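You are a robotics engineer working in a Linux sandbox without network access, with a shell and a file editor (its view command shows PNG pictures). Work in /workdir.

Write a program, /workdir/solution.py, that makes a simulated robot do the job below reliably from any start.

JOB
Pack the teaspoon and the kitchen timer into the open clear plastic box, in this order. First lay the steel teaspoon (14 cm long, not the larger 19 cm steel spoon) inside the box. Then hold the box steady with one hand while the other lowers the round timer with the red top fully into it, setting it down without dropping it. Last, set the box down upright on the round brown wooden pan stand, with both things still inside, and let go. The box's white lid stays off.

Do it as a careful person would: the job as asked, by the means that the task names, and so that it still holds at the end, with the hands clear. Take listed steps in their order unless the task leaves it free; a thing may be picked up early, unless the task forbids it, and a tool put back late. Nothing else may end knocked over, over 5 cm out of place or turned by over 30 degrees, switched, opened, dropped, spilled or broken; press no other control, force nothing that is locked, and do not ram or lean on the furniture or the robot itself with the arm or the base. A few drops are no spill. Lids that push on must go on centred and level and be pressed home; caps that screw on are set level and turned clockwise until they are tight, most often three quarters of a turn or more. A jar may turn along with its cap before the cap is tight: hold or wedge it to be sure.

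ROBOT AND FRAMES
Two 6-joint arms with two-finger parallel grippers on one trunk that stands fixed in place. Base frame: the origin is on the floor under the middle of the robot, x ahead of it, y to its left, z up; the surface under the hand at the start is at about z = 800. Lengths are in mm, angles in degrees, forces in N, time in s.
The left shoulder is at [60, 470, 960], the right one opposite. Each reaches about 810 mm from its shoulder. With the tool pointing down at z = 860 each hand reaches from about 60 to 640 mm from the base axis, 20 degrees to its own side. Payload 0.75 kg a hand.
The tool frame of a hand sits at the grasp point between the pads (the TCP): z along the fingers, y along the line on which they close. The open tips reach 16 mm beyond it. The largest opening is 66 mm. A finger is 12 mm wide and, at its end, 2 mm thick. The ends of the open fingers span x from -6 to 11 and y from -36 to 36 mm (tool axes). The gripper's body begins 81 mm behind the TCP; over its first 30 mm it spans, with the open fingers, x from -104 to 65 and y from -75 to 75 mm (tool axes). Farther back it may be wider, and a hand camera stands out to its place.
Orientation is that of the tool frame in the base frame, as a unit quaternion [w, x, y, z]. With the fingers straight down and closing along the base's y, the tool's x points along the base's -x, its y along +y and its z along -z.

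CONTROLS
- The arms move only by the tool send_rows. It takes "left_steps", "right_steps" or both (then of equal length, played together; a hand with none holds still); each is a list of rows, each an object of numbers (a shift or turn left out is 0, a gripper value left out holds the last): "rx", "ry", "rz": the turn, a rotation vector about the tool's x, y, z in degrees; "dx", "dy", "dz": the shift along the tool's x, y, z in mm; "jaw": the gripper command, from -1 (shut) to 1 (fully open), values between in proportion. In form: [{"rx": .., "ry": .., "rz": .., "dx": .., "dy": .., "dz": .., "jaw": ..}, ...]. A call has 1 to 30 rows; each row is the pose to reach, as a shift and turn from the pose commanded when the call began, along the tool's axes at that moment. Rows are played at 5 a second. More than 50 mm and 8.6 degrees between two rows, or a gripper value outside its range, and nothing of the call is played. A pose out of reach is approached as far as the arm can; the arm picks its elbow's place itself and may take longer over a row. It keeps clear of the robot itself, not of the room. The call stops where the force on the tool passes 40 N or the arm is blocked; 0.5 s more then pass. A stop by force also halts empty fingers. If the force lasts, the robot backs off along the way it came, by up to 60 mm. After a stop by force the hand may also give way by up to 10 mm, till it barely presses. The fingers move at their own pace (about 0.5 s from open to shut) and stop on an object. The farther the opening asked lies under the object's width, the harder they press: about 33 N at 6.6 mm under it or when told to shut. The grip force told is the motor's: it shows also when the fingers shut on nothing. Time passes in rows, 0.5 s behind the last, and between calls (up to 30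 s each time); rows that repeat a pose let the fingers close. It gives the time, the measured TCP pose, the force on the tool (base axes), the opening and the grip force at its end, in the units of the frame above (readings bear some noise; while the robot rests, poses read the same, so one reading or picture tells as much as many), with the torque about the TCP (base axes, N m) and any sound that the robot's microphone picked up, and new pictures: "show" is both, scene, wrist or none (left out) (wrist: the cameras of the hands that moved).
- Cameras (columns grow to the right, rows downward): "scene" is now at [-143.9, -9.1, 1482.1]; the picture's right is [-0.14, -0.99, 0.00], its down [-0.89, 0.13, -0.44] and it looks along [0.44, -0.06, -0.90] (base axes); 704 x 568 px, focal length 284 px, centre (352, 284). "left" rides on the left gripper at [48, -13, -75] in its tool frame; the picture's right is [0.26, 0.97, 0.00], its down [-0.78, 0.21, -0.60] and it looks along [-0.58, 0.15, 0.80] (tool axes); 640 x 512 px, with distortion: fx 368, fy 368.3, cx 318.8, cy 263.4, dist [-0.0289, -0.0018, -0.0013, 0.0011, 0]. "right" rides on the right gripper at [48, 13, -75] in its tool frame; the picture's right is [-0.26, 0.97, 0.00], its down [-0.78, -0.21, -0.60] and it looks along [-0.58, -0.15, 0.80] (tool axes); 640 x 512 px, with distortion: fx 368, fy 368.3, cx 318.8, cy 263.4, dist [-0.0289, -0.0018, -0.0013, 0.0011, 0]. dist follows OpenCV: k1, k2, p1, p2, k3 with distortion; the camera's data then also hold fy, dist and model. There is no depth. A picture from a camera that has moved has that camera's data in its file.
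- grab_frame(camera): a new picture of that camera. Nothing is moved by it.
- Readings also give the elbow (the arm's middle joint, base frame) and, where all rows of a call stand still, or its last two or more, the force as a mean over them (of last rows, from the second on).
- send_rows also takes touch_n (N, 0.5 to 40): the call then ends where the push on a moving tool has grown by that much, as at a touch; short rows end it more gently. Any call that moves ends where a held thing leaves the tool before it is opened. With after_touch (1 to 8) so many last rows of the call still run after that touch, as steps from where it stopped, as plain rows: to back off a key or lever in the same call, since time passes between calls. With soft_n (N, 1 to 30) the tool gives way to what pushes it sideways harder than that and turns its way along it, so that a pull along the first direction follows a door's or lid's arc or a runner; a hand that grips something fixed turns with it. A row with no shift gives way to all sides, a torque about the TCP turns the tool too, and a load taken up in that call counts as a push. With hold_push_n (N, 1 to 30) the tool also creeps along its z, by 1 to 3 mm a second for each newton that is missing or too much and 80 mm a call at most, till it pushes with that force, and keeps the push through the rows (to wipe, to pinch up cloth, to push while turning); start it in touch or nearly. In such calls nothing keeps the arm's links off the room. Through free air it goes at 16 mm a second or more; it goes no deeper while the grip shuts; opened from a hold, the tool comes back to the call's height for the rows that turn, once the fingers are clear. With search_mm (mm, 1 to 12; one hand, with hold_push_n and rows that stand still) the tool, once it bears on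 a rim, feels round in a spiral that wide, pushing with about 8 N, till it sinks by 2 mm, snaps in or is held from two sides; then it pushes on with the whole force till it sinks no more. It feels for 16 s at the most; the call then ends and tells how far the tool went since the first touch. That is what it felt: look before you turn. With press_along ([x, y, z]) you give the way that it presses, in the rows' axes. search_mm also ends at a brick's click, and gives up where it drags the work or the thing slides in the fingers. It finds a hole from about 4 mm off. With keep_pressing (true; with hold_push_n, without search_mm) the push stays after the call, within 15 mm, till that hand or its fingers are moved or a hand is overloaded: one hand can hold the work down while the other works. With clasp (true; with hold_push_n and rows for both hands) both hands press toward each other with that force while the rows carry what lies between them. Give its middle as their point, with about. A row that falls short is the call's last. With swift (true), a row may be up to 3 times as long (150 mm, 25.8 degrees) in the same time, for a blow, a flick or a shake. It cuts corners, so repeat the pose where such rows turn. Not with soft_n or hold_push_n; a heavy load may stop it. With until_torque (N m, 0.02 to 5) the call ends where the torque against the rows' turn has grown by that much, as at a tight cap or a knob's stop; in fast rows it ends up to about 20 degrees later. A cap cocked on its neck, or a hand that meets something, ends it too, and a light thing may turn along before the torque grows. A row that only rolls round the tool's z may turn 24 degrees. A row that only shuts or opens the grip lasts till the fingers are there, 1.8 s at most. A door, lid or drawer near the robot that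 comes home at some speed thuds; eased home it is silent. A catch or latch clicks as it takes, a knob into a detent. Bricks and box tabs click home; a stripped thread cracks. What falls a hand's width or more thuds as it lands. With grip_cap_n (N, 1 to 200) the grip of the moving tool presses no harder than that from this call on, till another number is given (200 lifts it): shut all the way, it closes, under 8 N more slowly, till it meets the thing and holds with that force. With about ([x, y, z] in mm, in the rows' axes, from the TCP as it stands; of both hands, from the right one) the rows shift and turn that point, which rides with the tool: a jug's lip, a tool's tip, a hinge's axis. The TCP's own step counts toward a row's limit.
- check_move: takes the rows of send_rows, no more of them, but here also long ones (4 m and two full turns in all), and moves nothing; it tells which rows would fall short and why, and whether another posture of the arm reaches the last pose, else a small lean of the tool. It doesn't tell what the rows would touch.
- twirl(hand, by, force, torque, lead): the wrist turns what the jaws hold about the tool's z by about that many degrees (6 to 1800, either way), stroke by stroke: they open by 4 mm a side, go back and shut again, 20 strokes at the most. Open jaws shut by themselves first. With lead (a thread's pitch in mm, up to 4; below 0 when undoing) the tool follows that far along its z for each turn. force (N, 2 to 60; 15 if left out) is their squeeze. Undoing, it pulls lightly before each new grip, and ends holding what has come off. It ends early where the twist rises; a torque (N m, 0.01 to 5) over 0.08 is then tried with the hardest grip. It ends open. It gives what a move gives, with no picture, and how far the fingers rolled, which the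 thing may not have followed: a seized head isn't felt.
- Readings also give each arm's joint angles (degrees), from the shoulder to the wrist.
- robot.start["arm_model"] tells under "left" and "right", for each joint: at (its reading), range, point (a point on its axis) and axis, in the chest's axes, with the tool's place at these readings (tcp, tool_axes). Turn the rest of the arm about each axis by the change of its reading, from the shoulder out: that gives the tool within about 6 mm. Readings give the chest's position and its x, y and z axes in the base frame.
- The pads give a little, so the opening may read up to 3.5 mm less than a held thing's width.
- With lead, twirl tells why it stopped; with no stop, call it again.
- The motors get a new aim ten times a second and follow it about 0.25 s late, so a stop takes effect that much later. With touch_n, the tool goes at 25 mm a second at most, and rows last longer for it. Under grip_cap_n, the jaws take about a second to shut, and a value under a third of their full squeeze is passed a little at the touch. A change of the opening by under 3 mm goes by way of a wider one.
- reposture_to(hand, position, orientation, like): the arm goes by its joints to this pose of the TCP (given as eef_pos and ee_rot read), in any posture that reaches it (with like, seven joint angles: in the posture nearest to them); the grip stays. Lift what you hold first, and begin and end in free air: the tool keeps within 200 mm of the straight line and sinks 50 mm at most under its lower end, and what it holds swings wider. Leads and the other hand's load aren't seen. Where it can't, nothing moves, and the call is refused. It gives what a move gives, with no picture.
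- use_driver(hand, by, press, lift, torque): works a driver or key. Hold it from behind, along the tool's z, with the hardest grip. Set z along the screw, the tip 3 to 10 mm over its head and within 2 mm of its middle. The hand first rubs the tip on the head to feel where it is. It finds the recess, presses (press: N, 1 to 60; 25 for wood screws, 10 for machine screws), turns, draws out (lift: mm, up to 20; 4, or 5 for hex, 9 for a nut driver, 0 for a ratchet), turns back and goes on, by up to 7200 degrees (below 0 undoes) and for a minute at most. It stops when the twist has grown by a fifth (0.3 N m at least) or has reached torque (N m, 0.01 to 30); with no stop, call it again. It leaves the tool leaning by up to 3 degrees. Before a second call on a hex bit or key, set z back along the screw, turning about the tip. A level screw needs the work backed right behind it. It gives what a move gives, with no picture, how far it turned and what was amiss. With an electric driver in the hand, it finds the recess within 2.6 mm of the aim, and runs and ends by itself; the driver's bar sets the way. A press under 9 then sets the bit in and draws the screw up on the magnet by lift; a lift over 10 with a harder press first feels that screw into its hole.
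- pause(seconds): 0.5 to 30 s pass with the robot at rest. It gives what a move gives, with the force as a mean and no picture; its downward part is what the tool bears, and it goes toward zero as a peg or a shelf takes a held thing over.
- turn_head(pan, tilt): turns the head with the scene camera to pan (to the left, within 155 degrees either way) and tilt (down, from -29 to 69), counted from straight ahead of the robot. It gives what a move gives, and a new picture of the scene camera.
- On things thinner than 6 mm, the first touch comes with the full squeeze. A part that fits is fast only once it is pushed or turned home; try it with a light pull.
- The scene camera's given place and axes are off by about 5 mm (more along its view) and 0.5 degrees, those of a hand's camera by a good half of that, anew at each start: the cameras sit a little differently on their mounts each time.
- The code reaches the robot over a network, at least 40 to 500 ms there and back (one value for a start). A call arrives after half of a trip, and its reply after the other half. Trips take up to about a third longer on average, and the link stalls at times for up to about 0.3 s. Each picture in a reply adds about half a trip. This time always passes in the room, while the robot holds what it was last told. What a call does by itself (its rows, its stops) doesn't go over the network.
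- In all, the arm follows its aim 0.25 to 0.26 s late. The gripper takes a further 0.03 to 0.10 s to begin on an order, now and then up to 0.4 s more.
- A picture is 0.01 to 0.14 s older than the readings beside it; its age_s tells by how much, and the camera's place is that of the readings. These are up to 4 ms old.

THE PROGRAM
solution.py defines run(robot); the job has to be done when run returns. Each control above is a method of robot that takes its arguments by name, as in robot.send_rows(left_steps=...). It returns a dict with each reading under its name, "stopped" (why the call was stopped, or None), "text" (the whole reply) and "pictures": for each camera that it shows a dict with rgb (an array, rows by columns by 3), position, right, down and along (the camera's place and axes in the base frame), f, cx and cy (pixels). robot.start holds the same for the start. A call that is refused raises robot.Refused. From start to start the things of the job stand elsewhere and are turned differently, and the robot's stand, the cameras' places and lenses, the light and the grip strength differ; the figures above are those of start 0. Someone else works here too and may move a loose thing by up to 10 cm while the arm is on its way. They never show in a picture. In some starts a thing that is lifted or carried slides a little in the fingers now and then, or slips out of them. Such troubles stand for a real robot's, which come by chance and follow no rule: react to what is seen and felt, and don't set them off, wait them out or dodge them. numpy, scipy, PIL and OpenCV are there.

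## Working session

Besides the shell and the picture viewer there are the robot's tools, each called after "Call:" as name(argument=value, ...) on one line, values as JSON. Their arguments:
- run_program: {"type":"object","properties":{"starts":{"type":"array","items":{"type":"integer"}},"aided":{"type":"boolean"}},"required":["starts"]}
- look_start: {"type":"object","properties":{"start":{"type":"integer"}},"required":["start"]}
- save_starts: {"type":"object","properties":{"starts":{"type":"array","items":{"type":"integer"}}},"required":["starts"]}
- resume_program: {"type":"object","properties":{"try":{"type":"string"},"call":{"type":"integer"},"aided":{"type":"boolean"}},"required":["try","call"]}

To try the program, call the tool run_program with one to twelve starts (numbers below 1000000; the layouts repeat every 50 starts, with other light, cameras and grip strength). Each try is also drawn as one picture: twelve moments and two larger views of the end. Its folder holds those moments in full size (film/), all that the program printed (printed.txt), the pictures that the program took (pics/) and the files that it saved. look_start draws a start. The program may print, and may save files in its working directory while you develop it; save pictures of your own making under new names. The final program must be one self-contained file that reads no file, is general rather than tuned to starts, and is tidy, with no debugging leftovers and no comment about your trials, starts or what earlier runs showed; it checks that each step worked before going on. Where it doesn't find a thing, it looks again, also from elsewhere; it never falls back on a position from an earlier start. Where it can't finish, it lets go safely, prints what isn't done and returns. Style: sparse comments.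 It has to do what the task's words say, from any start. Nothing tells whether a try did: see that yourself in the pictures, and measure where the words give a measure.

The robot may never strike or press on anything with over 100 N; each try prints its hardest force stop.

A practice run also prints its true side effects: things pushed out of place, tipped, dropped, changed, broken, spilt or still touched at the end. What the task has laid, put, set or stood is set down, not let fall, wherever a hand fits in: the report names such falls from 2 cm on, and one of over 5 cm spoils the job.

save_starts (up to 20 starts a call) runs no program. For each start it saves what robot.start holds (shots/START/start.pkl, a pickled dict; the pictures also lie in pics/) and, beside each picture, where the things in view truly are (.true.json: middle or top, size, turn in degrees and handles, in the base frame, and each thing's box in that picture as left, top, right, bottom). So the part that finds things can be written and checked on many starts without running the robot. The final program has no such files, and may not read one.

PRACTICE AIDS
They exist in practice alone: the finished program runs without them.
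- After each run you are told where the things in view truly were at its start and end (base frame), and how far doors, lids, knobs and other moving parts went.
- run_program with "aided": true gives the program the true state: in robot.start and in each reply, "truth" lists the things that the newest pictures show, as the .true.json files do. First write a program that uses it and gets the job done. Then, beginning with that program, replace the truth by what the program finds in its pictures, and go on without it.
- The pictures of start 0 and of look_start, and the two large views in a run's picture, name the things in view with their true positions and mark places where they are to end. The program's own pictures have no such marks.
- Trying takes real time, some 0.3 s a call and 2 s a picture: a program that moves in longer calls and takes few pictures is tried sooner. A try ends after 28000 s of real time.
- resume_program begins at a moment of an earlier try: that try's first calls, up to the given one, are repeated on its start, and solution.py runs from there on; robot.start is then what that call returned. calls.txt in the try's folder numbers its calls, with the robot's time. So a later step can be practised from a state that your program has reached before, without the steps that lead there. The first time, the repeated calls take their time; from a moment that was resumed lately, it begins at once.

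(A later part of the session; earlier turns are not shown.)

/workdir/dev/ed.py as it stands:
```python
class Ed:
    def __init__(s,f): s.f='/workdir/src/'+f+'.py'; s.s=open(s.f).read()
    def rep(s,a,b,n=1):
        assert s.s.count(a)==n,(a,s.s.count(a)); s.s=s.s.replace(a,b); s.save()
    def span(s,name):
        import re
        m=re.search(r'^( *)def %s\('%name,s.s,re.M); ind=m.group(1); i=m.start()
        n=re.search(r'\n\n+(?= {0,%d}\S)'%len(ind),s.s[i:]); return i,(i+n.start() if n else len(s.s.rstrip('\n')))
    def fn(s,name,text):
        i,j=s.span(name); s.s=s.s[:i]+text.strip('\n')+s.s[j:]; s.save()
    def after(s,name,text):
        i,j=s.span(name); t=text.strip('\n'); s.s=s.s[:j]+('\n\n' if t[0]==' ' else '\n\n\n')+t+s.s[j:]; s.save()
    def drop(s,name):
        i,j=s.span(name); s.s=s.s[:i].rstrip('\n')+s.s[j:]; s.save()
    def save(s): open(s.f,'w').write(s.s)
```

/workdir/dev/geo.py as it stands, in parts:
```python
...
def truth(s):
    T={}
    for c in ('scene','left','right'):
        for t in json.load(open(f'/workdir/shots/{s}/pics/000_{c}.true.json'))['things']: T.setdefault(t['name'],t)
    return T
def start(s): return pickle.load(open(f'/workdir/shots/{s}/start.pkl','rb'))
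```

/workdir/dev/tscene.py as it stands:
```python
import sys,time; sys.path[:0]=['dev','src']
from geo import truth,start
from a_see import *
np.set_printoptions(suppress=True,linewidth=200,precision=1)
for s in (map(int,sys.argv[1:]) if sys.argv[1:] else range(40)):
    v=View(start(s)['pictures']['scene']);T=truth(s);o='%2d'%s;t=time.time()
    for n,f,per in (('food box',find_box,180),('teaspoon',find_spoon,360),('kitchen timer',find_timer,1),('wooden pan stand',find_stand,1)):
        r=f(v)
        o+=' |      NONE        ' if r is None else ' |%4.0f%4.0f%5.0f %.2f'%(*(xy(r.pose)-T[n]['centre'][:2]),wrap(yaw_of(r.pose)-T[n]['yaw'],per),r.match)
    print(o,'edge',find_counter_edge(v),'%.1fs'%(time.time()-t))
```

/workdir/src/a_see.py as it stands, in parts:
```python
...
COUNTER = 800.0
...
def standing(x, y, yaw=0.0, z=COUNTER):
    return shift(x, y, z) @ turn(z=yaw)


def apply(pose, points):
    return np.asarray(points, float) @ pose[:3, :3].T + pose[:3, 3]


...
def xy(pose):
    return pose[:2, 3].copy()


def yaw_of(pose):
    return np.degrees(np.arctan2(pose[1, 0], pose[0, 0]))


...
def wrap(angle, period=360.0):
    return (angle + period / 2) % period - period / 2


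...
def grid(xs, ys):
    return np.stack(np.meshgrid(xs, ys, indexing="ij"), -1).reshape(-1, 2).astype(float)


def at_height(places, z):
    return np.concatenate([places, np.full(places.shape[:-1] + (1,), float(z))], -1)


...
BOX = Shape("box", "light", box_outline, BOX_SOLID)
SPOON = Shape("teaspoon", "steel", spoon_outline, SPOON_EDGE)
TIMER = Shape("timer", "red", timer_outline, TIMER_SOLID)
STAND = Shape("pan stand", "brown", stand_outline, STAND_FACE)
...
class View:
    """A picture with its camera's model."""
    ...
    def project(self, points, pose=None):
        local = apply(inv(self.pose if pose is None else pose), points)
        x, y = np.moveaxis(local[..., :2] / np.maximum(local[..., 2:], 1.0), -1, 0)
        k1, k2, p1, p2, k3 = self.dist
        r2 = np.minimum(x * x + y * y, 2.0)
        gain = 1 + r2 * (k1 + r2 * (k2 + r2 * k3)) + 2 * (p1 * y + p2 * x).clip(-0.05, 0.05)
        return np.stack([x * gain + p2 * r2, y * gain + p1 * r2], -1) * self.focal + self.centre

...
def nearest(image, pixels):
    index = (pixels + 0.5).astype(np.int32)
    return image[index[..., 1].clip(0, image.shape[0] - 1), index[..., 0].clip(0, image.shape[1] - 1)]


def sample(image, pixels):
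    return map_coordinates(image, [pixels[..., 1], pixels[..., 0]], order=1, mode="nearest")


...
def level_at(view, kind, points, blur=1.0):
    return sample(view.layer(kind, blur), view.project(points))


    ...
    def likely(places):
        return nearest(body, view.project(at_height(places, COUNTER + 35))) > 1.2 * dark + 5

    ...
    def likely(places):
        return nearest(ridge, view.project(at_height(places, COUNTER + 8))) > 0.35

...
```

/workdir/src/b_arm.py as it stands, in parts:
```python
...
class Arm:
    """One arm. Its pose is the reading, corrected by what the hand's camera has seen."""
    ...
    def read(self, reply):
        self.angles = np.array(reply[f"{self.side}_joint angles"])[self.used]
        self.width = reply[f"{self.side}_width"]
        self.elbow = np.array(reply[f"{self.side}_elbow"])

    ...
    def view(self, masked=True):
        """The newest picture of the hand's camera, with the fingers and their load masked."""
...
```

```bash
cd /workdir; sed -n 76,92p runs/014_start8/log.txt | cut -c1-220; echo; sed -n 9,16p runs/014_start7/log.txt | cut -c1-220;  sed -n 9,16p runs/014_start11/log.txt | cut -c1-220; echo; sed -n 95,135p runs/014_start7/log.txt | cut -c1-200; cat > dev/when.py <<'E'
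import pickle,sys,numpy as np
for d in sys.argv[1:]:
    st,L=pickle.load(open(d+'/log.pkl','rb')); last={}
    for i,(n,k,r) in enumerate(L,1):
        for t in r.get('truth') or []:
            if 'centre' not in t: continue
            c=np.array(t['centre']); p=last.get(t['name'])
            if p is not None and np.linalg.norm(c-p)>15 and abs(c[2]-p[2])<2:
                hs={s:np.round(r.get(s+'_eef_pos',[0,0,0])) for s in ('left','right')}
                print(d,i,n,t['name'],p.round(),c.round(),hs)
            last[t['name']]=c
E
python3 dev/when.py runs/014_start{7,8,9,10,11,12} runs/013_start*
```

```text
TRUTH #69 l jaw 26 w 26.1 | d box [332, -54, 830] y-95 t0 | spoon [330, -54, 811] y76 t5 | timer [314, -268, 817] y-149 t0 0.0
  #70 l move to [363. -41. 844.] err [-1.1  0.8  2.4] 
  #70 trim err [-1.1  0.8]
TRUTH #70    before | d box [332, -54, 830] y-95 t0 | spoon [330, -54, 811] y76 t5 | timer [314, -268, 817] y-149 t0 0.0
TRUTH #76 l jaw 0 w 5.9 | d box [329, -54, 830] y-94 t0 | spoon [327, -54, 811] y76 t0 | timer [314, -268, 817] y-149 t0 0.0
== lower_timer #76
  #77 r move to [269. -99. 925.] err [-2.1  0.8 -2.3] 
  v017 #78 box m0.82 s0.63 f0.61 d [-1.8  5.5 -0.5  0.6 -0.4  1.2] cam [ 0.4  0.5  0.6 -0.1 -0.1  0.1]
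== take_timer #78
  #79 r move to [ 289. -270.  915.] err [-1.2 -0.9 -0.1] 
  v018 #80 timer m1.00 s1.00 f1.00 d [-0.8 -1.   0.  -0.   0.   0.6] cam [-1.7 -1.6 -1.7  0.   0.2 -0.2]
  #81 r move to [ 308. -271.  876.] err [-0.2 -0.8  0.9] 
  v019 #82 timer m0.00 s1.00 f0.00 d [-0.  -0.1  0.  -0.   0.   0. ] cam [ 0.  0.  0.  0.  0. -0.]
SETBACK the timer is not where it was
TRUTH #82  | d box [329, -54, 830] y-94 t0 | spoon [327, -54, 811] y76 t0 | timer [343, -330, 817] y-150 t0 0.0

== shift_box #8
== take_box #8 right
  #9 r move to [ 311. -156.  925.] err [-0.2  0.8  2. ] 
  v002 #10 box m0.95 s1.00 f1.00 d [-1.5 -2.7 -0.   0.   0.   0.1] cam [ 2.  -1.9  0.7 -1.  -0.9  0.7]
  #11 r move to [ 350. -119.  883.] err [-0.8 -1.1 -0.8] 
  v003 #12 box m0.02 s0.50 f0.00 d [ 0.   0.1 -0.   0.  -0.   0. ] cam [ 0.  0. -0. -0.  0.  0.]
SETBACK the box is not where it was
TRUTH #12  | d box [428, -154, 830] y-118 t0 | spoon [470, 97, 807] y87 t0 | timer [354, -279, 817] y177 t0 0.0
== shift_box #8
== take_box #8 right
  #10 r move to [ 367. -132.  925.] err [ 0.5 -1.2 -2. ] 
  v002 #11 box m0.96 s1.00 f1.00 d [ 1.2 10.7 -0.  -0.  -0.   0.2] cam [-4.7  3.2  0.7  2.8  2.2 -2.3]
  #12 r move to [ 328. -101.  883.] err [-0.9 -0.4  0.8] 
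  v003 #13 box m0.03 s0.49 f0.01 d [-0.5 -0.1  0.   0.   0.   0.2] cam [ 0.1 -0.  -0.1 -0.1 -0.   0.2]
SETBACK the box is not where it was
TRUTH #13  | d box [316, 11, 830] y-30 t0 | spoon [402, 66, 807] y-1 t0 | timer [340, -297, 817] y151 t0 0.0

== lower_timer #84
  #85 r move to [264. -59. 925.] err [-4.7  0.9 -2.2] 
  v020 #86 box m0.81 s0.61 f0.57 d [ 0.9  3.2 -0.2  0.4 -0.2  1.7] cam [ 0.  -0.1  0.1 -0.1 -0.   0.1]
== take_timer #86
  #87 r move to [ 338. -281.  915.] err [-0.5 -1.6 -0.1] 
  v021 #88 timer m1.00 s1.00 f1.00 d [-5.2  0.1  0.  -0.   0.  -3.4] cam [-1.4 -0.2 -0.8  0.3  0.2 -0.5]
  #89 r move to [ 353. -281.  876.] err [-0.1 -1.3 -1.6] 
  v022 #90 timer m1.00 s1.00 f1.00 d [ 0.2  0.2  0.  -0.   0.   0. ] cam [ 0.1  0.3 -0.5  0.1  0.  -0.2]
  #91 trim err [-0.3 -0.2]
  #92 r move to [ 353. -281.  855.] err [-0.   0.3 -0.4] 
  v023 #93 timer m1.00 s1.00 f1.00 d [ 0.3  0.3  0.  -0.  -0.  -0.1] cam [ 0.1  0.3 -0.3  0.1  0.2 -0.2]
  #93 trim err [-0.4  0. ]
  #94 r move to [ 354. -281.  826.] err [-0.7 -0.7 -0.8] P
TRUTH #94    before | d box [323, -19, 830] y-96 t0 | spoon [322, -19, 811] y74 t0 | timer [354, -279, 817] y177 t0 0.0
TRUTH #95 r jaw 0 w 61.3 | d box [323, -19, 830] y-96 t0 | spoon [322, -19, 811] y74 t0 | timer [354, -279, 817] y177 t0 -0.0
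  #96 r move to [ 353. -282.  845.] err [ 0.9 -0.6 -1.9] 
  #97 r move to [ 337. -158.  842.] err [-0.6  0.5  0.4] 
  #98 r move to [ 336. -157.  904.] err [-0.1 -0.5 -1.7] 
  #99 r move to [322. -44. 900.] err [1.1 0.4 0. ] 
  v024 #100 timer m0.97 s0.62 f0.58 d [-0.2 -1.4 -0.7 -0.3  0.  -0.2]
  v025 #100 box m1.00 s0.03 f0.03 d [-0.4 -1.2 -0.3 -0.   0.1 -0.4] cam [ 0.1  0.2  0.9  0.2 -0.2  0.1]
  #101 r move to [321. -45. 889.] err [-1.  -0.7 -0.3] 
  #101 trim err [-1.  -0.7]
  #102 r move to [321. -45. 856.] err [ 1.3 -0.8 -0. ] 
  #103 trim err [ 0.5 -0.6]
  #104 r move to [321. -45. 836.] err [-0.2  1.   5.6] P
TRUTH #104    before | d box [323, -19, 830] y-97 t0 | spoon [322, -18, 811] y74 t3 | timer [321, -42, 832] y170 t1 0.2
TRUTH #106 r jaw 66.0 w 66.0 | d box [323, -19, 830] y-97 t0 | spoon [323, -18, 811] y74 t5 | timer [321, -40, 829] y170 t11 0.3
  #107 r move to [321. -45. 895.] err [-0.2  1.6  1.7] 
  #108 r move to [ 313. -113.  917.] err [-3.2  0.6 -1.8] 
  #109 r move to [ 310. -350.  990.] err [ 0.5 -0.3  3.1] 
== deliver #109
  #111 l move to [356.  -8. 885.] err [ -0.2   0.3 -10.7] 
  #113 l move to [364. 320. 878.] err [-1.8 -1.9  0.6] 
  v026 #114 box m0.88 s0.92 f0.77 d [-6.7  0.1 -0.7 -1.4 -1.4 -2.1]
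  v027 #114 pan stand m0.96 s0.22 f0.20 d [-1.6 -0.5  0.   0.   0.   1. ]
  #115 l move to [364. 320. 856.] err [0.6 0.1 4.5] P
  #116 l move to [364. 320. 856.] err [ 1.1 -0.4  2.7] P
TRUTH #116    before | d box [330, 309, 844] y-97 t1 | spoon [330, 310, 825] y74 t5 | timer [330, 286, 842] y173 t13 -0.0
TRUTH #120 l jaw 24 w 24.5 | d box [330, 309, 843] y-97 t0 | spoon [330, 310, 824] y73 t6 | timer [330, 285, 841] y173 t13 -0.0
  #121 l move to [367. 318. 895.] err [ 1.5 -1.8  1.4] 
runs/014_start7 1 send_rows green grape [532. 243. 812.] [549. 198. 812.] {'left': array([ 390.,  242., 1079.]), 'right': array([ 315., -162., 1046.])}
runs/014_start7 1 send_rows orange segment [554. 262. 811.] [565. 213. 812.] {'left': array([ 390.,  242., 1079.]), 'right': array([ 315., -162., 1046.])}
runs/014_start7 1 send_rows black grape [537. 220. 812.] [566. 182. 812.] {'left': array([ 390.,  242., 1079.]), 'right': array([ 315., -162., 1046.])}
runs/014_start7 1 send_rows green grape [549. 198. 812.] [589. 228. 812.] {'left': array([ 390.,  242., 1079.]), 'right': array([ 315., -162., 1046.])}
runs/014_start7 1 send_rows green grape [589. 228. 812.] [590. 309. 812.] {'left': array([ 390.,  242., 1079.]), 'right': array([ 315., -162., 1046.])}
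runs/014_start7 1 send_rows green grape [590. 309. 812.] [608. 242. 812.] {'left': array([ 390.,  242., 1079.]), 'right': array([ 315., -162., 1046.])}
runs/014_start7 2 grab_frame green grape [608. 242. 812.] [532. 243. 812.] {'left': array([0, 0, 0]), 'right': array([0, 0, 0])}
runs/014_start7 2 grab_frame black grape [566. 182. 812.] [537. 220. 812.] {'left': array([0, 0, 0]), 'right': array([0, 0, 0])}
runs/014_start7 2 grab_frame orange segment [565. 213. 812.] [554. 262. 811.] {'left': array([0, 0, 0]), 'right': array([0, 0, 0])}
runs/014_start7 2 grab_frame green grape [532. 243. 812.] [549. 198. 812.] {'left': array([0, 0, 0]), 'right': array([0, 0, 0])}
runs/014_start7 2 grab_frame orange segment [554. 262. 811.] [565. 213. 812.] {'left': array([0, 0, 0]), 'right': array([0, 0, 0])}
runs/014_start7 2 grab_frame black grape [537. 220. 812.] [566. 182. 812.] {'left': array([0, 0, 0]), 'right': array([0, 0, 0])}
runs/014_start7 2 grab_frame green grape [549. 198. 812.] [589. 228. 812.] {'left': array([0, 0, 0]), 'right': array([0, 0, 0])}
runs/014_start7 2 grab_frame green grape [589. 228. 812.] [590. 309. 812.] {'left': array([0, 0, 0]), 'right': array([0, 0, 0])}
runs/014_start7 2 grab_frame green grape [590. 309. 812.] [608. 242. 812.] {'left': array([0, 0, 0]), 'right': array([0, 0, 0])}
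runs/014_start7 3 send_rows green grape [608. 242. 812.] [532. 243. 812.] {'left': array([ 314.,  349., 1006.]), 'right': array([ 315., -162., 1046.])}
runs/014_start7 3 send_rows orange segment [565. 213. 812.] [554. 262. 811.] {'left': array([ 314.,  349., 1006.]), 'right': array([ 315., -162., 1046.])}
runs/014_start7 3 send_rows black grape [566. 182. 812.] [537. 220. 812.] {'left': array([ 314.,  349., 1006.]), 'right': array([ 315., -162., 1046.])}
runs/014_start7 3 send_rows green grape [532. 243. 812.] [590. 309. 812.] {'left': array([ 314.,  349., 1006.]), 'right': array([ 315., -162., 1046.])}
runs/014_start7 3 send_rows green grape [590. 309. 812.] [549. 198. 812.] {'left': array([ 314.,  349., 1006.]), 'right': array([ 315., -162., 1046.])}
runs/014_start7 3 send_rows orange segment [554. 262. 811.] [565. 213. 812.] {'left': array([ 314.,  349., 1006.]), 'right': array([ 315., -162., 1046.])}
runs/014_start7 4 send_rows green grape [549. 198. 812.] [532. 243. 812.] {'left': array([ 314.,  349., 1005.]), 'right': array([ 389., -241., 1079.])}
runs/014_start7 4 send_rows orange segment [565. 213. 812.] [554. 262. 811.] {'left': array([ 314.,  349., 1005.]), 'right': array([ 389., -241., 1079.])}
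runs/014_start7 4 send_rows green grape [532. 243. 812.] [590. 309. 812.] {'left': array([ 314.,  349., 1005.]), 'right': array([ 389., -241., 1079.])}
runs/014_start7 4 send_rows green grape [590. 309. 812.] [549. 198. 812.] {'left': array([ 314.,  349., 1005.]), 'right': array([ 389., -241., 1079.])}
runs/014_start7 4 send_rows orange segment [554. 262. 811.] [565. 213. 812.] {'left': array([ 314.,  349., 1005.]), 'right': array([ 389., -241., 1079.])}
runs/014_start7 4 send_rows green grape [549. 198. 812.] [589. 228. 812.] {'left': array([ 314.,  349., 1005.]), 'right': array([ 389., -241., 1079.])}
runs/014_start7 5 grab_frame green grape [589. 228. 812.] [532. 243. 812.] {'left': array([0, 0, 0]), 'right': array([0, 0, 0])}
runs/014_start7 5 grab_frame orange segment [565. 213. 812.] [554. 262. 811.] {'left': array([0, 0, 0]), 'right': array([0, 0, 0])}
runs/014_start7 5 grab_frame green grape [532. 243. 812.] [590. 309. 812.] {'left': array([0, 0, 0]), 'right': array([0, 0, 0])}
runs/014_start7 5 grab_frame green grape [590. 309. 812.] [549. 198. 812.] {'left': array([0, 0, 0]), 'right': array([0, 0, 0])}
runs/014_start7 5 grab_frame orange segment [554. 262. 811.] [565. 213. 812.] {'left': array([0, 0, 0]), 'right': array([0, 0, 0])}
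runs/014_start7 5 grab_frame green grape [549. 198. 812.] [589. 228. 812.] {'left': array([0, 0, 0]), 'right': array([0, 0, 0])}
runs/014_start7 6 send_rows green grape [589. 228. 812.] [532. 243. 812.] {'left': array([ 313.,  350., 1004.]), 'right': array([ 317., -352., 1005.])}
runs/014_start7 6 send_rows orange segment [565. 213. 812.] [554. 262. 811.] {'left': array([ 313.,  350., 1004.]), 'right': array([ 317., -352., 1005.])}
runs/014_start7 6 send_rows green grape [532. 243. 812.] [590. 309. 812.] {'left': array([ 313.,  350., 1004.]), 'right': array([ 317., -352., 1005.])}
runs/014_start7 6 send_rows green grape [590. 309. 812.] [549. 198. 812.] {'left': array([ 313.,  350., 1004.]), 'right': array([ 317., -352., 1005.])}
runs/014_start7 6 send_rows orange segment [554. 262. 811.] [565. 213. 812.] {'left': array([ 313.,  350., 1004.]), 'right': array([ 317., -352., 1005.])}
runs/014_start7 7 turn_head green grape [549. 198. 812.] [532. 243. 812.] {'left': array([ 313.,  350., 1004.]), 'right': array([ 317., -352., 1005.])}
runs/014_start7 7 turn_head orange segment [565. 213. 812.] [554. 262. 811.] {'left': array([ 313.,  350., 1004.]), 'right': array([ 317., -352., 1005.])}
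runs/014_start7 7 turn_head green grape [532. 243. 812.] [590. 309. 812.] {'left': array([ 313.,  350., 1004.]), 'right': array([ 317., -352., 1005.])}
runs/014_start7 7 turn_head green grape [590. 309. 812.] [549. 198. 812.] {'left': array([ 313.,  350., 1004.]), 'right': array([ 317., -352., 1005.])}
runs/014_start7 7 turn_head orange segment [554. 262. 811.] [565. 213. 812.] {'left': array([ 313.,  350., 1004.]), 'right': array([ 317., -352., 1005.])}
runs/014_start7 7 turn_head green grape [549. 198. 812.] [589. 228. 812.] {'left': array([ 313.,  350., 1004.]), 'right': array([ 317., -352., 1005.])}
runs/014_start7 8 grab_frame green grape [589. 228. 812.] [532. 243. 812.] {'left': array([0, 0, 0]), 'right': array([0, 0, 0])}
runs/014_start7 8 grab_frame orange segment [565. 213. 812.] [554. 262. 811.] {'left': array([0, 0, 0]), 'right': array([0, 0, 0])}
runs/014_start7 8 grab_frame green grape [532. 243. 812.] [590. 309. 812.] {'left': array([0, 0, 0]), 'right': array([0, 0, 0])}
runs/014_start7 8 grab_frame green grape [590. 309. 812.] [549. 198. 812.] {'left': array([0, 0, 0]), 'right': array([0, 0, 0])}
runs/014_start7 8 grab_frame orange segment [554. 262. 811.] [565. 213. 812.] {'left': array([0, 0, 0]), 'right': array([0, 0, 0])}
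runs/014_start7 8 grab_frame green grape [549. 198. 812.] [589. 228. 812.] {'left': array([0, 0, 0]), 'right': array([0, 0, 0])}
runs/014_start7 9 send_rows banana slice [546. -32. 818.] [542.  13. 818.] {'left': array([ 313.,  350., 1004.]), 'right': array([ 311., -150.,  942.])}
runs/014_start7 9 send_rows green grape [589. 228. 812.] [532. 243. 812.] {'left': array([ 313.,  350., 1004.]), 'right': array([ 311., -150.,  942.])}
runs/014_start7 9 send_rows orange segment [565. 213. 812.] [554. 262. 811.] {'left': array([ 313.,  350., 1004.]), 'right': array([ 311., -150.,  942.])}
runs/014_start7 11 send_rows food box [ 382. -133.  830.] [ 428. -154.  830.] {'left': array([ 312.,  350., 1003.]), 'right': array([ 346., -113.,  897.])}
runs/014_start7 13 send_rows green grape [532. 243. 812.] [590. 309. 812.] {'left': array([ 312.,  350., 1003.]), 'right': array([ 313., -346., 1008.])}
runs/014_start7 13 send_rows green grape [590. 309. 812.] [549. 198. 812.] {'left': array([ 312.,  350., 1003.]), 'right': array([ 313., -346., 1008.])}
runs/014_start7 13 send_rows orange segment [554. 262. 811.] [565. 213. 812.] {'left': array([ 312.,  350., 1003.]), 'right': array([ 313., -346., 1008.])}
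runs/014_start7 13 send_rows green grape [549. 198. 812.] [589. 228. 812.] {'left': array([ 312.,  350., 1003.]), 'right': array([ 313., -346., 1008.])}
runs/014_start7 14 grab_frame green grape [589. 228. 812.] [532. 243. 812.] {'left': array([0, 0, 0]), 'right': array([0, 0, 0])}
runs/014_start7 14 grab_frame orange segment [565. 213. 812.] [554. 262. 811.] {'left': array([0, 0, 0]), 'right': array([0, 0, 0])}
runs/014_start7 14 grab_frame green grape [532. 243. 812.] [590. 309. 812.] {'left': array([0, 0, 0]), 'right': array([0, 0, 0])}
runs/014_start7 14 grab_frame green grape [590. 309. 812.] [549. 198. 812.] {'left': array([0, 0, 0]), 'right': array([0, 0, 0])}
runs/014_start7 14 grab_frame orange segment [554. 262. 811.] [565. 213. 812.] {'left': array([0, 0, 0]), 'right': array([0, 0, 0])}
runs/014_start7 14 grab_frame green grape [549. 198. 812.] [589. 228. 812.] {'left': array([0, 0, 0]), 'right': array([0, 0, 0])}
runs/014_start7 21 send_rows banana slice [552.  47. 818.] [546. -32. 818.] {'left': array([ 313.,  350., 1002.]), 'right': array([ 390., -134.,  848.])}
runs/014_start7 22 send_rows banana slice [552.  47. 818.] [546. -32. 818.] {'left': array([ 313.,  350., 1002.]), 'right': array([ 392., -134.,  848.])}
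runs/014_start7 23 send_rows banana slice [552.  47. 818.] [546. -32. 818.] {'left': array([ 313.,  350., 1002.]), 'right': array([ 393., -133.,  848.])}
runs/014_start7 24 send_rows banana slice [552.  47. 818.] [546. -32. 818.] {'left': array([ 313.,  350., 1002.]), 'right': array([ 394., -133.,  848.])}
runs/014_start7 25 send_rows banana slice [552.  47. 818.] [546. -32. 818.] {'left': array([ 313.,  350., 1002.]), 'right': array([ 394., -133.,  848.])}
runs/014_start7 26 send_rows banana slice [552.  47. 818.] [546. -32. 818.] {'left': array([ 313.,  350., 1002.]), 'right': array([ 394., -134.,  847.])}
< truncated lines 145-4255 >
...2.])}
runs/013_start6 46 send_rows banana slice [546.  19. 809.] [543.  61. 809.] {'left': array([308.,  20., 939.]), 'right': array([ 316., -352., 1002.])}
runs/013_start6 47 grab_frame banana slice [546.  18. 818.] [542.  63. 818.] {'left': array([0, 0, 0]), 'right': array([0, 0, 0])}
runs/013_start6 47 grab_frame banana slice [546.  19. 809.] [543.  61. 809.] {'left': array([0, 0, 0]), 'right': array([0, 0, 0])}
runs/013_start6 50 send_rows green grape [589. 278. 812.] [532. 293. 812.] {'left': array([ 309.,  349., 1007.]), 'right': array([ 316., -352., 1002.])}
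runs/013_start6 50 send_rows black grape [566. 232. 812.] [537. 270. 812.] {'left': array([ 309.,  349., 1007.]), 'right': array([ 316., -352., 1002.])}
runs/013_start6 50 send_rows orange segment [565. 263. 812.] [554. 312. 811.] {'left': array([ 309.,  349., 1007.]), 'right': array([ 316., -352., 1002.])}
runs/013_start6 50 send_rows green grape [532. 293. 812.] [549. 248. 812.] {'left': array([ 309.,  349., 1007.]), 'right': array([ 316., -352., 1002.])}
runs/013_start6 50 send_rows orange segment [554. 312. 811.] [565. 263. 812.] {'left': array([ 309.,  349., 1007.]), 'right': array([ 316., -352., 1002.])}
runs/013_start6 50 send_rows green grape [549. 248. 812.] [590. 359. 812.] {'left': array([ 309.,  349., 1007.]), 'right': array([ 316., -352., 1002.])}
runs/013_start6 50 send_rows black grape [537. 270. 812.] [566. 232. 812.] {'left': array([ 309.,  349., 1007.]), 'right': array([ 316., -352., 1002.])}
runs/013_start6 50 send_rows green grape [590. 359. 812.] [589. 278. 812.] {'left': array([ 309.,  349., 1007.]), 'right': array([ 316., -352., 1002.])}
runs/013_start6 51 grab_frame green grape [589. 278. 812.] [532. 293. 812.] {'left': array([0, 0, 0]), 'right': array([0, 0, 0])}
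runs/013_start6 51 grab_frame black grape [566. 232. 812.] [537. 270. 812.] {'left': array([0, 0, 0]), 'right': array([0, 0, 0])}
runs/013_start6 51 grab_frame orange segment [565. 263. 812.] [554. 312. 811.] {'left': array([0, 0, 0]), 'right': array([0, 0, 0])}
runs/013_start6 51 grab_frame green grape [532. 293. 812.] [549. 248. 812.] {'left': array([0, 0, 0]), 'right': array([0, 0, 0])}
runs/013_start6 51 grab_frame orange segment [554. 312. 811.] [565. 263. 812.] {'left': array([0, 0, 0]), 'right': array([0, 0, 0])}
runs/013_start6 51 grab_frame green grape [549. 248. 812.] [590. 359. 812.] {'left': array([0, 0, 0]), 'right': array([0, 0, 0])}
runs/013_start6 51 grab_frame black grape [537. 270. 812.] [566. 232. 812.] {'left': array([0, 0, 0]), 'right': array([0, 0, 0])}
runs/013_start6 51 grab_frame green grape [590. 359. 812.] [589. 278. 812.] {'left': array([0, 0, 0]), 'right': array([0, 0, 0])}
runs/013_start6 52 send_rows banana slice [546.  18. 818.] [542.  63. 818.] {'left': array([306.,  20., 939.]), 'right': array([ 316., -352., 1002.])}
runs/013_start6 52 send_rows banana slice [546.  19. 809.] [543.  61. 809.] {'left': array([306.,  20., 939.]), 'right': array([ 316., -352., 1002.])}
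runs/013_start6 53 grab_frame banana slice [546.  18. 818.] [542.  63. 818.] {'left': array([0, 0, 0]), 'right': array([0, 0, 0])}
runs/013_start6 53 grab_frame banana slice [546.  19. 809.] [543.  61. 809.] {'left': array([0, 0, 0]), 'right': array([0, 0, 0])}
runs/013_start6 54 send_rows banana slice [546.  18. 818.] [542.  63. 818.] {'left': array([393.,  20., 897.]), 'right': array([ 316., -352., 1002.])}
runs/013_start6 54 send_rows banana slice [546.  19. 809.] [543.  61. 809.] {'left': array([393.,  20., 897.]), 'right': array([ 316., -352., 1002.])}
runs/013_start6 54 send_rows mango cube [604.  13. 825.] [608.  40. 826.] {'left': array([393.,  20., 897.]), 'right': array([ 316., -352., 1002.])}
runs/013_start6 55 grab_frame banana slice [546.  18. 818.] [542.  63. 818.] {'left': array([0, 0, 0]), 'right': array([0, 0, 0])}
runs/013_start6 55 grab_frame banana slice [546.  19. 809.] [543.  61. 809.] {'left': array([0, 0, 0]), 'right': array([0, 0, 0])}
runs/013_start6 55 grab_frame mango cube [608.  40. 826.] [604.  13. 825.] {'left': array([0, 0, 0]), 'right': array([0, 0, 0])}
runs/013_start6 55 grab_frame mango cube [604.  13. 825.] [608.  40. 826.] {'left': array([0, 0, 0]), 'right': array([0, 0, 0])}
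runs/013_start6 56 send_rows green grape [589. 278. 812.] [532. 293. 812.] {'left': array([ 309.,  348., 1009.]), 'right': array([ 316., -352., 1001.])}
runs/013_start6 56 send_rows black grape [566. 232. 812.] [537. 270. 812.] {'left': array([ 309.,  348., 1009.]), 'right': array([ 316., -352., 1001.])}
runs/013_start6 56 send_rows orange segment [565. 263. 812.] [554. 312. 811.] {'left': array([ 309.,  348., 1009.]), 'right': array([ 316., -352., 1001.])}
runs/013_start6 56 send_rows green grape [532. 293. 812.] [549. 248. 812.] {'left': array([ 309.,  348., 1009.]), 'right': array([ 316., -352., 1001.])}
runs/013_start6 56 send_rows orange segment [554. 312. 811.] [565. 263. 812.] {'left': array([ 309.,  348., 1009.]), 'right': array([ 316., -352., 1001.])}
runs/013_start6 56 send_rows green grape [549. 248. 812.] [590. 359. 812.] {'left': array([ 309.,  348., 1009.]), 'right': array([ 316., -352., 1001.])}
runs/013_start6 56 send_rows black grape [537. 270. 812.] [566. 232. 812.] {'left': array([ 309.,  348., 1009.]), 'right': array([ 316., -352., 1001.])}
runs/013_start6 56 send_rows green grape [590. 359. 812.] [589. 278. 812.] {'left': array([ 309.,  348., 1009.]), 'right': array([ 316., -352., 1001.])}
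runs/013_start6 57 grab_frame green grape [589. 278. 812.] [532. 293. 812.] {'left': array([0, 0, 0]), 'right': array([0, 0, 0])}
runs/013_start6 57 grab_frame black grape [566. 232. 812.] [537. 270. 812.] {'left': array([0, 0, 0]), 'right': array([0, 0, 0])}
runs/013_start6 57 grab_frame orange segment [565. 263. 812.] [554. 312. 811.] {'left': array([0, 0, 0]), 'right': array([0, 0, 0])}
runs/013_start6 57 grab_frame green grape [532. 293. 812.] [549. 248. 812.] {'left': array([0, 0, 0]), 'right': array([0, 0, 0])}
runs/013_start6 57 grab_frame orange segment [554. 312. 811.] [565. 263. 812.] {'left': array([0, 0, 0]), 'right': array([0, 0, 0])}
runs/013_start6 57 grab_frame green grape [549. 248. 812.] [590. 359. 812.] {'left': array([0, 0, 0]), 'right': array([0, 0, 0])}
runs/013_start6 57 grab_frame black grape [537. 270. 812.] [566. 232. 812.] {'left': array([0, 0, 0]), 'right': array([0, 0, 0])}
runs/013_start6 57 grab_frame green grape [590. 359. 812.] [589. 278. 812.] {'left': array([0, 0, 0]), 'right': array([0, 0, 0])}
runs/013_start6 58 send_rows banana slice [546.  18. 818.] [542.  63. 818.] {'left': array([310.,  17., 936.]), 'right': array([ 316., -352., 1001.])}
runs/013_start6 58 send_rows banana slice [546.  19. 809.] [543.  61. 809.] {'left': array([310.,  17., 936.]), 'right': array([ 316., -352., 1001.])}
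runs/013_start6 58 send_rows mango cube [608.  40. 826.] [604.  13. 825.] {'left': array([310.,  17., 936.]), 'right': array([ 316., -352., 1001.])}
runs/013_start6 59 grab_frame banana slice [546.  18. 818.] [542.  63. 818.] {'left': array([0, 0, 0]), 'right': array([0, 0, 0])}
runs/013_start6 59 grab_frame banana slice [546.  19. 809.] [543.  61. 809.] {'left': array([0, 0, 0]), 'right': array([0, 0, 0])}
runs/013_start6 62 send_rows green grape [589. 278. 812.] [532. 293. 812.] {'left': array([ 308.,  349., 1008.]), 'right': array([ 316., -352., 1001.])}
runs/013_start6 62 send_rows black grape [566. 232. 812.] [537. 270. 812.] {'left': array([ 308.,  349., 1008.]), 'right': array([ 316., -352., 1001.])}
runs/013_start6 62 send_rows orange segment [565. 263. 812.] [554. 312. 811.] {'left': array([ 308.,  349., 1008.]), 'right': array([ 316., -352., 1001.])}
runs/013_start6 62 send_rows green grape [532. 293. 812.] [549. 248. 812.] {'left': array([ 308.,  349., 1008.]), 'right': array([ 316., -352., 1001.])}
runs/013_start6 62 send_rows orange segment [554. 312. 811.] [565. 263. 812.] {'left': array([ 308.,  349., 1008.]), 'right': array([ 316., -352., 1001.])}
runs/013_start6 62 send_rows green grape [549. 248. 812.] [590. 359. 812.] {'left': array([ 308.,  349., 1008.]), 'right': array([ 316., -352., 1001.])}
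runs/013_start6 62 send_rows black grape [537. 270. 812.] [566. 232. 812.] {'left': array([ 308.,  349., 1008.]), 'right': array([ 316., -352., 1001.])}
runs/013_start6 62 send_rows green grape [590. 359. 812.] [589. 278. 812.] {'left': array([ 308.,  349., 1008.]), 'right': array([ 316., -352., 1001.])}
runs/013_start6 63 grab_frame green grape [589. 278. 812.] [532. 293. 812.] {'left': array([0, 0, 0]), 'right': array([0, 0, 0])}
runs/013_start6 63 grab_frame black grape [566. 232. 812.] [537. 270. 812.] {'left': array([0, 0, 0]), 'right': array([0, 0, 0])}
runs/013_start6 63 grab_frame orange segment [565. 263. 812.] [554. 312. 811.] {'left': array([0, 0, 0]), 'right': array([0, 0, 0])}
runs/013_start6 63 grab_frame green grape [532. 293. 812.] [549. 248. 812.] {'left': array([0, 0, 0]), 'right': array([0, 0, 0])}
runs/013_start6 63 grab_frame orange segment [554. 312. 811.] [565. 263. 812.] {'left': array([0, 0, 0]), 'right': array([0, 0, 0])}
runs/013_start6 63 grab_frame green grape [549. 248. 812.] [590. 359. 812.] {'left': array([0, 0, 0]), 'right': array([0, 0, 0])}
runs/013_start6 63 grab_frame black grape [537. 270. 812.] [566. 232. 812.] {'left': array([0, 0, 0]), 'right': array([0, 0, 0])}
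runs/013_start6 63 grab_frame green grape [590. 359. 812.] [589. 278. 812.] {'left': array([0, 0, 0]), 'right': array([0, 0, 0])}
runs/013_start6 64 send_rows banana slice [546.  18. 818.] [542.  63. 818.] {'left': array([309.,  17., 938.]), 'right': array([ 316., -352., 1001.])}
runs/013_start6 64 send_rows banana slice [546.  19. 809.] [543.  61. 809.] {'left': array([309.,  17., 938.]), 'right': array([ 316., -352., 1001.])}
runs/013_start6 65 grab_frame banana slice [546.  18. 818.] [542.  63. 818.] {'left': array([0, 0, 0]), 'right': array([0, 0, 0])}
runs/013_start6 65 grab_frame banana slice [546.  19. 809.] [543.  61. 809.] {'left': array([0, 0, 0]), 'right': array([0, 0, 0])}
runs/013_start6 66 send_rows banana slice [546.  18. 818.] [542.  63. 818.] {'left': array([391.,  22., 899.]), 'right': array([ 316., -352., 1001.])}
runs/013_start6 66 send_rows banana slice [546.  19. 809.] [543.  61. 809.] {'left': array([391.,  22., 899.]), 'right': array([ 316., -352., 1001.])}
runs/013_start6 66 send_rows mango cube [604.  13. 825.] [608.  40. 826.] {'left': array([391.,  22., 899.]), 'right': array([ 316., -352., 1001.])}
runs/013_start6 67 grab_frame banana slice [546.  18. 818.] [542.  63. 818.] {'left': array([0, 0, 0]), 'right': array([0, 0, 0])}
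runs/013_start6 67 grab_frame banana slice [546.  19. 809.] [543.  61. 809.] {'left': array([0, 0, 0]), 'right': array([0, 0, 0])}
runs/013_start6 67 grab_frame mango cube [608.  40. 826.] [604.  13. 825.] {'left': array([0, 0, 0]), 'right': array([0, 0, 0])}
runs/013_start6 67 grab_frame mango cube [604.  13. 825.] [608.  40. 826.] {'left': array([0, 0, 0]), 'right': array([0, 0, 0])}
runs/013_start6 68 send_rows green grape [589. 278. 812.] [532. 293. 812.] {'left': array([ 306.,  347., 1006.]), 'right': array([ 316., -352., 1001.])}
runs/013_start6 68 send_rows black grape [566. 232. 812.] [537. 270. 812.] {'left': array([ 306.,  347., 1006.]), 'right': array([ 316., -352., 1001.])}
runs/013_start6 68 send_rows orange segment [565. 263. 812.] [554. 312. 811.] {'left': array([ 306.,  347., 1006.]), 'right': array([ 316., -352., 1001.])}
runs/013_start6 68 send_rows green grape [532. 293. 812.] [549. 248. 812.] {'left': array([ 306.,  347., 1006.]), 'right': array([ 316., -352., 1001.])}
runs/013_start6 68 send_rows orange segment [554. 312. 811.] [565. 263. 812.] {'left': array([ 306.,  347., 1006.]), 'right': array([ 316., -352., 1001.])}
runs/013_start6 68 send_rows black grape [537. 270. 812.] [566. 232. 812.] {'left': array([ 306.,  347., 1006.]), 'right': array([ 316., -352., 1001.])}
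runs/013_start6 68 send_rows green grape [549. 248. 812.] [590. 359. 812.] {'left': array([ 306.,  347., 1006.]), 'right': array([ 316., -352., 1001.])}
runs/013_start6 68 send_rows green grape [590. 359. 812.] [589. 278. 812.] {'left': array([ 306.,  347., 1006.]), 'right': array([ 316., -352., 1001.])}
runs/013_start6 69 grab_frame green grape [589. 278. 812.] [532. 293. 812.] {'left': array([0, 0, 0]), 'right': array([0, 0, 0])}
runs/013_start6 69 grab_frame black grape [566. 232. 812.] [537. 270. 812.] {'left': array([0, 0, 0]), 'right': array([0, 0, 0])}
runs/013_start6 69 grab_frame orange segment [565. 263. 812.] [554. 312. 811.] {'left': array([0, 0, 0]), 'right': array([0, 0, 0])}
runs/013_start6 69 grab_frame green grape [532. 293. 812.] [549. 248. 812.] {'left': array([0, 0, 0]), 'right': array([0, 0, 0])}
runs/013_start6 69 grab_frame orange segment [554. 312. 811.] [565. 263. 812.] {'left': array([0, 0, 0]), 'right': array([0, 0, 0])}
runs/013_start6 69 grab_frame black grape [537. 270. 812.] [566. 232. 812.] {'left': array([0, 0, 0]), 'right': array([0, 0, 0])}
runs/013_start6 69 grab_frame green grape [549. 248. 812.] [590. 359. 812.] {'left': array([0, 0, 0]), 'right': array([0, 0, 0])}
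runs/013_start6 69 grab_frame green grape [590. 359. 812.] [589. 278. 812.] {'left': array([0, 0, 0]), 'right': array([0, 0, 0])}
runs/013_start6 70 send_rows banana slice [546.  18. 818.] [542.  63. 818.] {'left': array([311.,  22., 938.]), 'right': array([ 316., -352., 1001.])}
runs/013_start6 70 send_rows banana slice [546.  19. 809.] [543.  61. 809.] {'left': array([311.,  22., 938.]), 'right': array([ 316., -352., 1001.])}
runs/013_start6 70 send_rows mango cube [608.  40. 826.] [604.  13. 825.] {'left': array([311.,  22., 938.]), 'right': array([ 316., -352., 1001.])}
runs/013_start6 71 grab_frame banana slice [546.  18. 818.] [542.  63. 818.] {'left': array([0, 0, 0]), 'right': array([0, 0, 0])}
runs/013_start6 71 grab_frame banana slice [546.  19. 809.] [543.  61. 809.] {'left': array([0, 0, 0]), 'right': array([0, 0, 0])}
runs/013_start6 72 send_rows banana slice [546.  18. 818.] [542.  63. 818.] {'left': array([393.,  19., 898.]), 'right': array([ 316., -352., 1001.])}
runs/013_start6 72 send_rows banana slice [546.  19. 809.] [543.  61. 809.] {'left': array([393.,  19., 898.]), 'right': array([ 316., -352., 1001.])}
runs/013_start6 72 send_rows mango cube [604.  13. 825.] [608.  40. 826.] {'left': array([393.,  19., 898.]), 'right': array([ 316., -352., 1001.])}
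runs/013_start6 73 grab_frame banana slice [546.  18. 818.] [542.  63. 818.] {'left': array([0, 0, 0]), 'right': array([0, 0, 0])}
runs/013_start6 73 grab_frame banana slice [546.  19. 809.] [543.  61. 809.] {'left': array([0, 0, 0]), 'right': array([0, 0, 0])}
runs/013_start6 73 grab_frame mango cube [608.  40. 826.] [604.  13. 825.] {'left': array([0, 0, 0]), 'right': array([0, 0, 0])}
runs/013_start6 73 grab_frame mango cube [604.  13. 825.] [608.  40. 826.] {'left': array([0, 0, 0]), 'right': array([0, 0, 0])}
```

```bash
cd /workdir; rm dev/when.py
cd dev; python3 - <<'E'
from ed import Ed
e=Ed('a_see')
e.rep('''    def __init__(self, picture):
        self.rgb = np.asarray(picture["rgb"], np.float32)
        self.focal = np.array([picture["f"], picture.get("fy", picture["f"])])
        self.centre = np.array([picture["cx"], picture["cy"]])
''','''    def __init__(self, picture, zoom=1.0):
        self.rgb = cv2.resize(np.float32(picture["rgb"]), None, fx=zoom, fy=zoom, interpolation=cv2.INTER_AREA)
        self.focal = zoom * np.array([picture["f"], picture.get("fy", picture["f"])])
        self.centre = zoom * (np.array([picture["cx"], picture["cy"]]) + 0.5) - 0.5
''')
e.rep('''    places = places[likely(places)]
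''','''    places = places[likely(places) & (nearest(view.clear, view.project(at_height(places, COUNTER))) > 0)]
''')
e.fn('counter_level','''
def counter_level(view, kind="light"):
    points = at_height(grid(range(280, 480, 10), range(-400, 400, 10)), COUNTER)
    return np.median(level_at(view, kind, points[nearest(view.clear, view.project(points)) > 0]))
''')
e.rep('''    dark = counter_level(view)
    typical = np.median(sample(brown, view.project(at_height(grid(range(280, 480, 20), range(-400, 400, 20)), COUNTER))))
''','''    dark, typical = counter_level(view), counter_level(view, "brown")
''')
e=Ed('b_arm')
e.rep('''    def view(self, masked=True):''','''    def view(self, masked=True, zoom=1.0):''')
e.rep('''        view = View(self.picture)
        view.pose = self.pose @ self.mount''','''        view = View(self.picture, zoom)
        view.pose = self.pose @ self.mount''')
E
cat > twrist.py <<'E'
import sys,time; sys.path.insert(0,'/workdir/dev')
for f in ('a_see','b_arm','c_job'): exec(open('/workdir/src/%s.py'%f).read())
import geo
from multiprocessing import Pool
class Rb: pass
def one(n):
    r=Rb(); r.start=geo.start(n); T=geo.truth(n); out=[]
    for side in ('left','right'):
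        v=Arm(r,side).view(zoom=float(sys.argv[1]))
        for nm,sh,f,per in (('food box',BOX,find_box,180),('teaspoon',SPOON,find_spoon,360),('kitchen timer',TIMER,find_timer,1),('wooden pan stand',STAND,find_stand,1)):
            tp=standing(*T[nm]['centre'][:2],T[nm]['yaw']); vis=nearest(v.clear,v.project(apply(tp,sh.solid))).mean()
            q=f(v); ok=q is not None and norm(xy(q.pose)-xy(tp))<45 and abs(wrap(yaw_of(q.pose)-yaw_of(tp),per))<15
            out.append((n,side,sh.name,'vis' if vis>.97 else 'part' if vis>.2 else 'out','ok' if ok else 'none' if q is None else 'FALSE',None if q is None else xy(q.pose).round()))
    return out
R=sum(Pool(8).map(one,range(40)),[])
from collections import Counter
for k,c in sorted(Counter(r[2:5] for r in R).items()): print(k,c)
print([r for r in R if r[4]=='FALSE' or (r[3]=='vis' and r[4]=='none')][:25])
E
cd ..; nproc; time python3 dev/twrist.py 0.4 | cut -c1-2500
```

```text
2
('box', 'out', 'FALSE') 9
('box', 'out', 'ok') 8
('box', 'part', 'FALSE') 12
('box', 'part', 'none') 2
('box', 'part', 'ok') 47
('box', 'vis', 'ok') 2
('pan stand', 'out', 'none') 41
('pan stand', 'part', 'none') 6
('pan stand', 'part', 'ok') 30
('pan stand', 'vis', 'ok') 3
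('teaspoon', 'out', 'FALSE') 1
('teaspoon', 'out', 'none') 22
('teaspoon', 'out', 'ok') 2
('teaspoon', 'part', 'FALSE') 1
('teaspoon', 'part', 'none') 10
('teaspoon', 'part', 'ok') 28
('teaspoon', 'vis', 'ok') 16
('timer', 'out', 'none') 42
('timer', 'out', 'ok') 1
('timer', 'part', 'none') 1
('timer', 'part', 'ok') 16
('timer', 'vis', 'ok') 20
[(0, 'left', 'box', 'out', 'FALSE', array([401., 412.])), (0, 'right', 'teaspoon', 'out', 'FALSE', array([ 658., -495.])), (1, 'left', 'box', 'part', 'FALSE', array([519.,  83.])), (2, 'left', 'box', 'out', 'FALSE', array([594.,  14.])), (3, 'left', 'box', 'out', 'FALSE', array([593.,  93.])), (6, 'left', 'box', 'out', 'FALSE', array([563., 291.])), (6, 'right', 'box', 'part', 'FALSE', array([657.,  79.])), (7, 'left', 'box', 'part', 'FALSE', array([ 448., -113.])), (8, 'left', 'box', 'part', 'FALSE', array([634.,   8.])), (9, 'left', 'box', 'part', 'FALSE', array([331., -53.])), (10, 'left', 'box', 'out', 'FALSE', array([406., 444.])), (12, 'left', 'box', 'part', 'FALSE', array([557.,  32.])), (13, 'left', 'box', 'part', 'FALSE', array([360., 451.])), (21, 'left', 'box', 'out', 'FALSE', array([546., 284.])), (22, 'left', 'box', 'out', 'FALSE', array([371., 412.])), (23, 'left', 'box', 'part', 'FALSE', array([395., 358.])), (23, 'left', 'teaspoon', 'part', 'FALSE', array([341., -53.])), (25, 'left', 'box', 'part', 'FALSE', array([373., 454.])), (25, 'right', 'box', 'out', 'FALSE', array([ 638., -440.])), (27, 'left', 'box', 'part', 'FALSE', array([411., 486.])), (30, 'right', 'box', 'part', 'FALSE', array([351.,  39.])), (31, 'left', 'box', 'part', 'FALSE', array([193., 339.])), (32, 'left', 'box', 'out', 'FALSE', array([403., 389.]))]
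real	1m33.665s
user	3m3.236s
sys	0m0.572s
```

```bash
cd /workdir; python3 dev/tscene.py > /tmp/ts.txt; grep -c NONE /tmp/ts.txt; awk 'NR%8==1' /tmp/ts.txt; for s in 014_start{7,8,9,10,11,12} 013_start{0,1,2,3,5,6}; do awk '/== lay_spoon/{f=1} /jaw 13/{f=0} f' runs/$s/log.txt | grep -E "teaspoon| P$" | tail -2 | tr '\n' ' ' | cut -c1-200; echo; done
```

```text
1
 0 |  -4  -4    1 0.66 |  -3  -7   -0 0.88 |  -3  -2   -0 1.00 |  -2  -8    0 1.00 edge 221.0 5.2s
 8 |  -4   3   -1 0.83 |  -5   2    0 0.99 |  -2   2    0 1.00 |  -4   3   -0 1.00 edge 263.0 4.4s
16 |   2  -4   -0 0.79 |  -2  -5    0 0.90 |  -1  -5   -0 1.00 |  -2  -8    0 1.00 edge 225.0 4.4s
24 |  -2  -1    0 0.82 |  -3  -2   -0 0.92 |  -1  -0   -0 1.00 |  -6  -5   -0 0.97 edge 225.0 3.9s
32 |  -9   5    0 0.87 |  -9   2   -0 0.85 |  -3   3    0 1.00 | -14   0    0 1.00 edge 257.0 4.8s
  #64 l move to [320. -23. 810.] err [ 0.4 -0.5  2. ] P   v015 #65 teaspoon m0.47 s0.56 f0.10 d [ 7.5 -4.7 -1.6 -4.4 -0.1  4.7] 

  #56 l move to [325. -55. 810.] err [0.5 0.2 3.5] P   v012 #57 teaspoon m0.41 s0.54 f0.10 d [ 3.8  3.1 -2.5 -0.  -0.5  1.5] 

  #32 l move to [308. -11. 811.] err [1.2 0.5 0.9] P   v009 #33 teaspoon m0.65 s0.63 f0.25 d [ 8.9 -3.5 -3.6  0.8  2.3  1.1] 

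  #31 l move to [394. -10. 811.] err [ 1.3 -1.6  4.9] P   v009 #32 teaspoon m0.42 s0.53 f0.09 d [10.1 -4.1  0.3 -1.8  3.9  2.7] 

  #38 l move to [313.  17. 806.] err [-0.6 -0.6 -0.4] P   v012 #39 teaspoon m0.47 s0.54 f0.25 d [-1.1  3.4 -0.4 -2.  -2.2  4.8] 

  #30 l move to [298. -73. 807.] err [-0.8 -0.5  3.1] P   v009 #31 teaspoon m0.41 s0.58 f0.12 d [ 7.8 -4.2 -2.8 -3.5  2.1  1.2] 

  #29 r move to [ 326. -106.  808.] err [ 0.3 -0.1  0.7] P   v008 #30 teaspoon m0.40 s0.54 f0.09 d [-7.4 -1.9  0.6 -2.7 -2.7 -4.5] cam [ 0. -0. -0. -0.  0.  0.] 

  #29 l move to [373.  17. 804.] err [ 1.5 -1.8  1.9] P   v008 #30 teaspoon m0.39 s0.54 f0.17 d [ 0.3  4.4  1.  -0.8 -2.6  4.7] cam [ 0.  0. -0.  0. -0. -0.] 

  #53 l move to [300. -42. 808.] err [-1.4  1.  -0.5] P   v011 #54 teaspoon m0.48 s0.54 f0.08 d [ 8.2 -0.3 -3.4 -0.3  2.7  6. ] cam [-0. -0.  0. -0.  0. -0.] 

  #30 l move to [324. -35. 812.] err [ 0.1 -0.1 -1.4] P   v008 #31 teaspoon m0.45 s0.55 f0.17 d [ 0.1 -1.2 -1.7 -1.9  0.8 -0.3] cam [ 0.  0.  0.  0. -0.  0.] 

  #50 l move to [312. -49. 810.] err [1.3 0.2 0.5] P   v011 #51 teaspoon m0.58 s0.57 f0.33 d [ 0.1  1.7 -0.7 -0.4  2.1  0.3] cam [-0.  0.  0.  0. -0. -0.] 

  #28 l move to [397.  56. 807.] err [0.5 0.4 1.3] P   v008 #29 teaspoon m0.56 s0.54 f0.33 d [-1.1 -0.9 -2.3 -3.4 -2.5  0.4] cam [ 0. -0.  0. -0. -0. -0.] 
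```

```bash
cd /workdir; grep NONE /tmp/ts.txt; awk '{print $6}' /tmp/ts.txt | sort | head -5 | tr '\n' ' '; python3 - <<'E'
import sys; sys.path[:0]=['dev','src']
from geo import truth,start
from a_see import *
import re
n=int([l for l in open('/tmp/ts.txt') if 'NONE' in l][0].split()[0])
T=truth(n)
for k in ('food box','teaspoon','kitchen timer','wooden pan stand'): print(k,T[k]['centre'],T[k]['yaw'])
im=start(n)['pictures']['scene']['rgb']; cv2.imwrite('/tmp/a.png',cv2.resize(im[130:330,130:530,::-1],None,fx=2.5,fy=2.5,interpolation=cv2.INTER_CUBIC))
E
```

```text
37 | -10  10    0 0.90 | -10  11    0 0.91 |      NONE         | -11  12   -0 1.00 edge 259.0 4.7s
0.66 0.68 0.72 0.72 0.74 food box [394.0, -66.0, 830.0] -26.0
teaspoon [444.0, 50.0, 807.0] -11.0
kitchen timer [494.0, -256.0, 817.0] 123.0
wooden pan stand [349.0, 249.0, 807.0] -122.0
```

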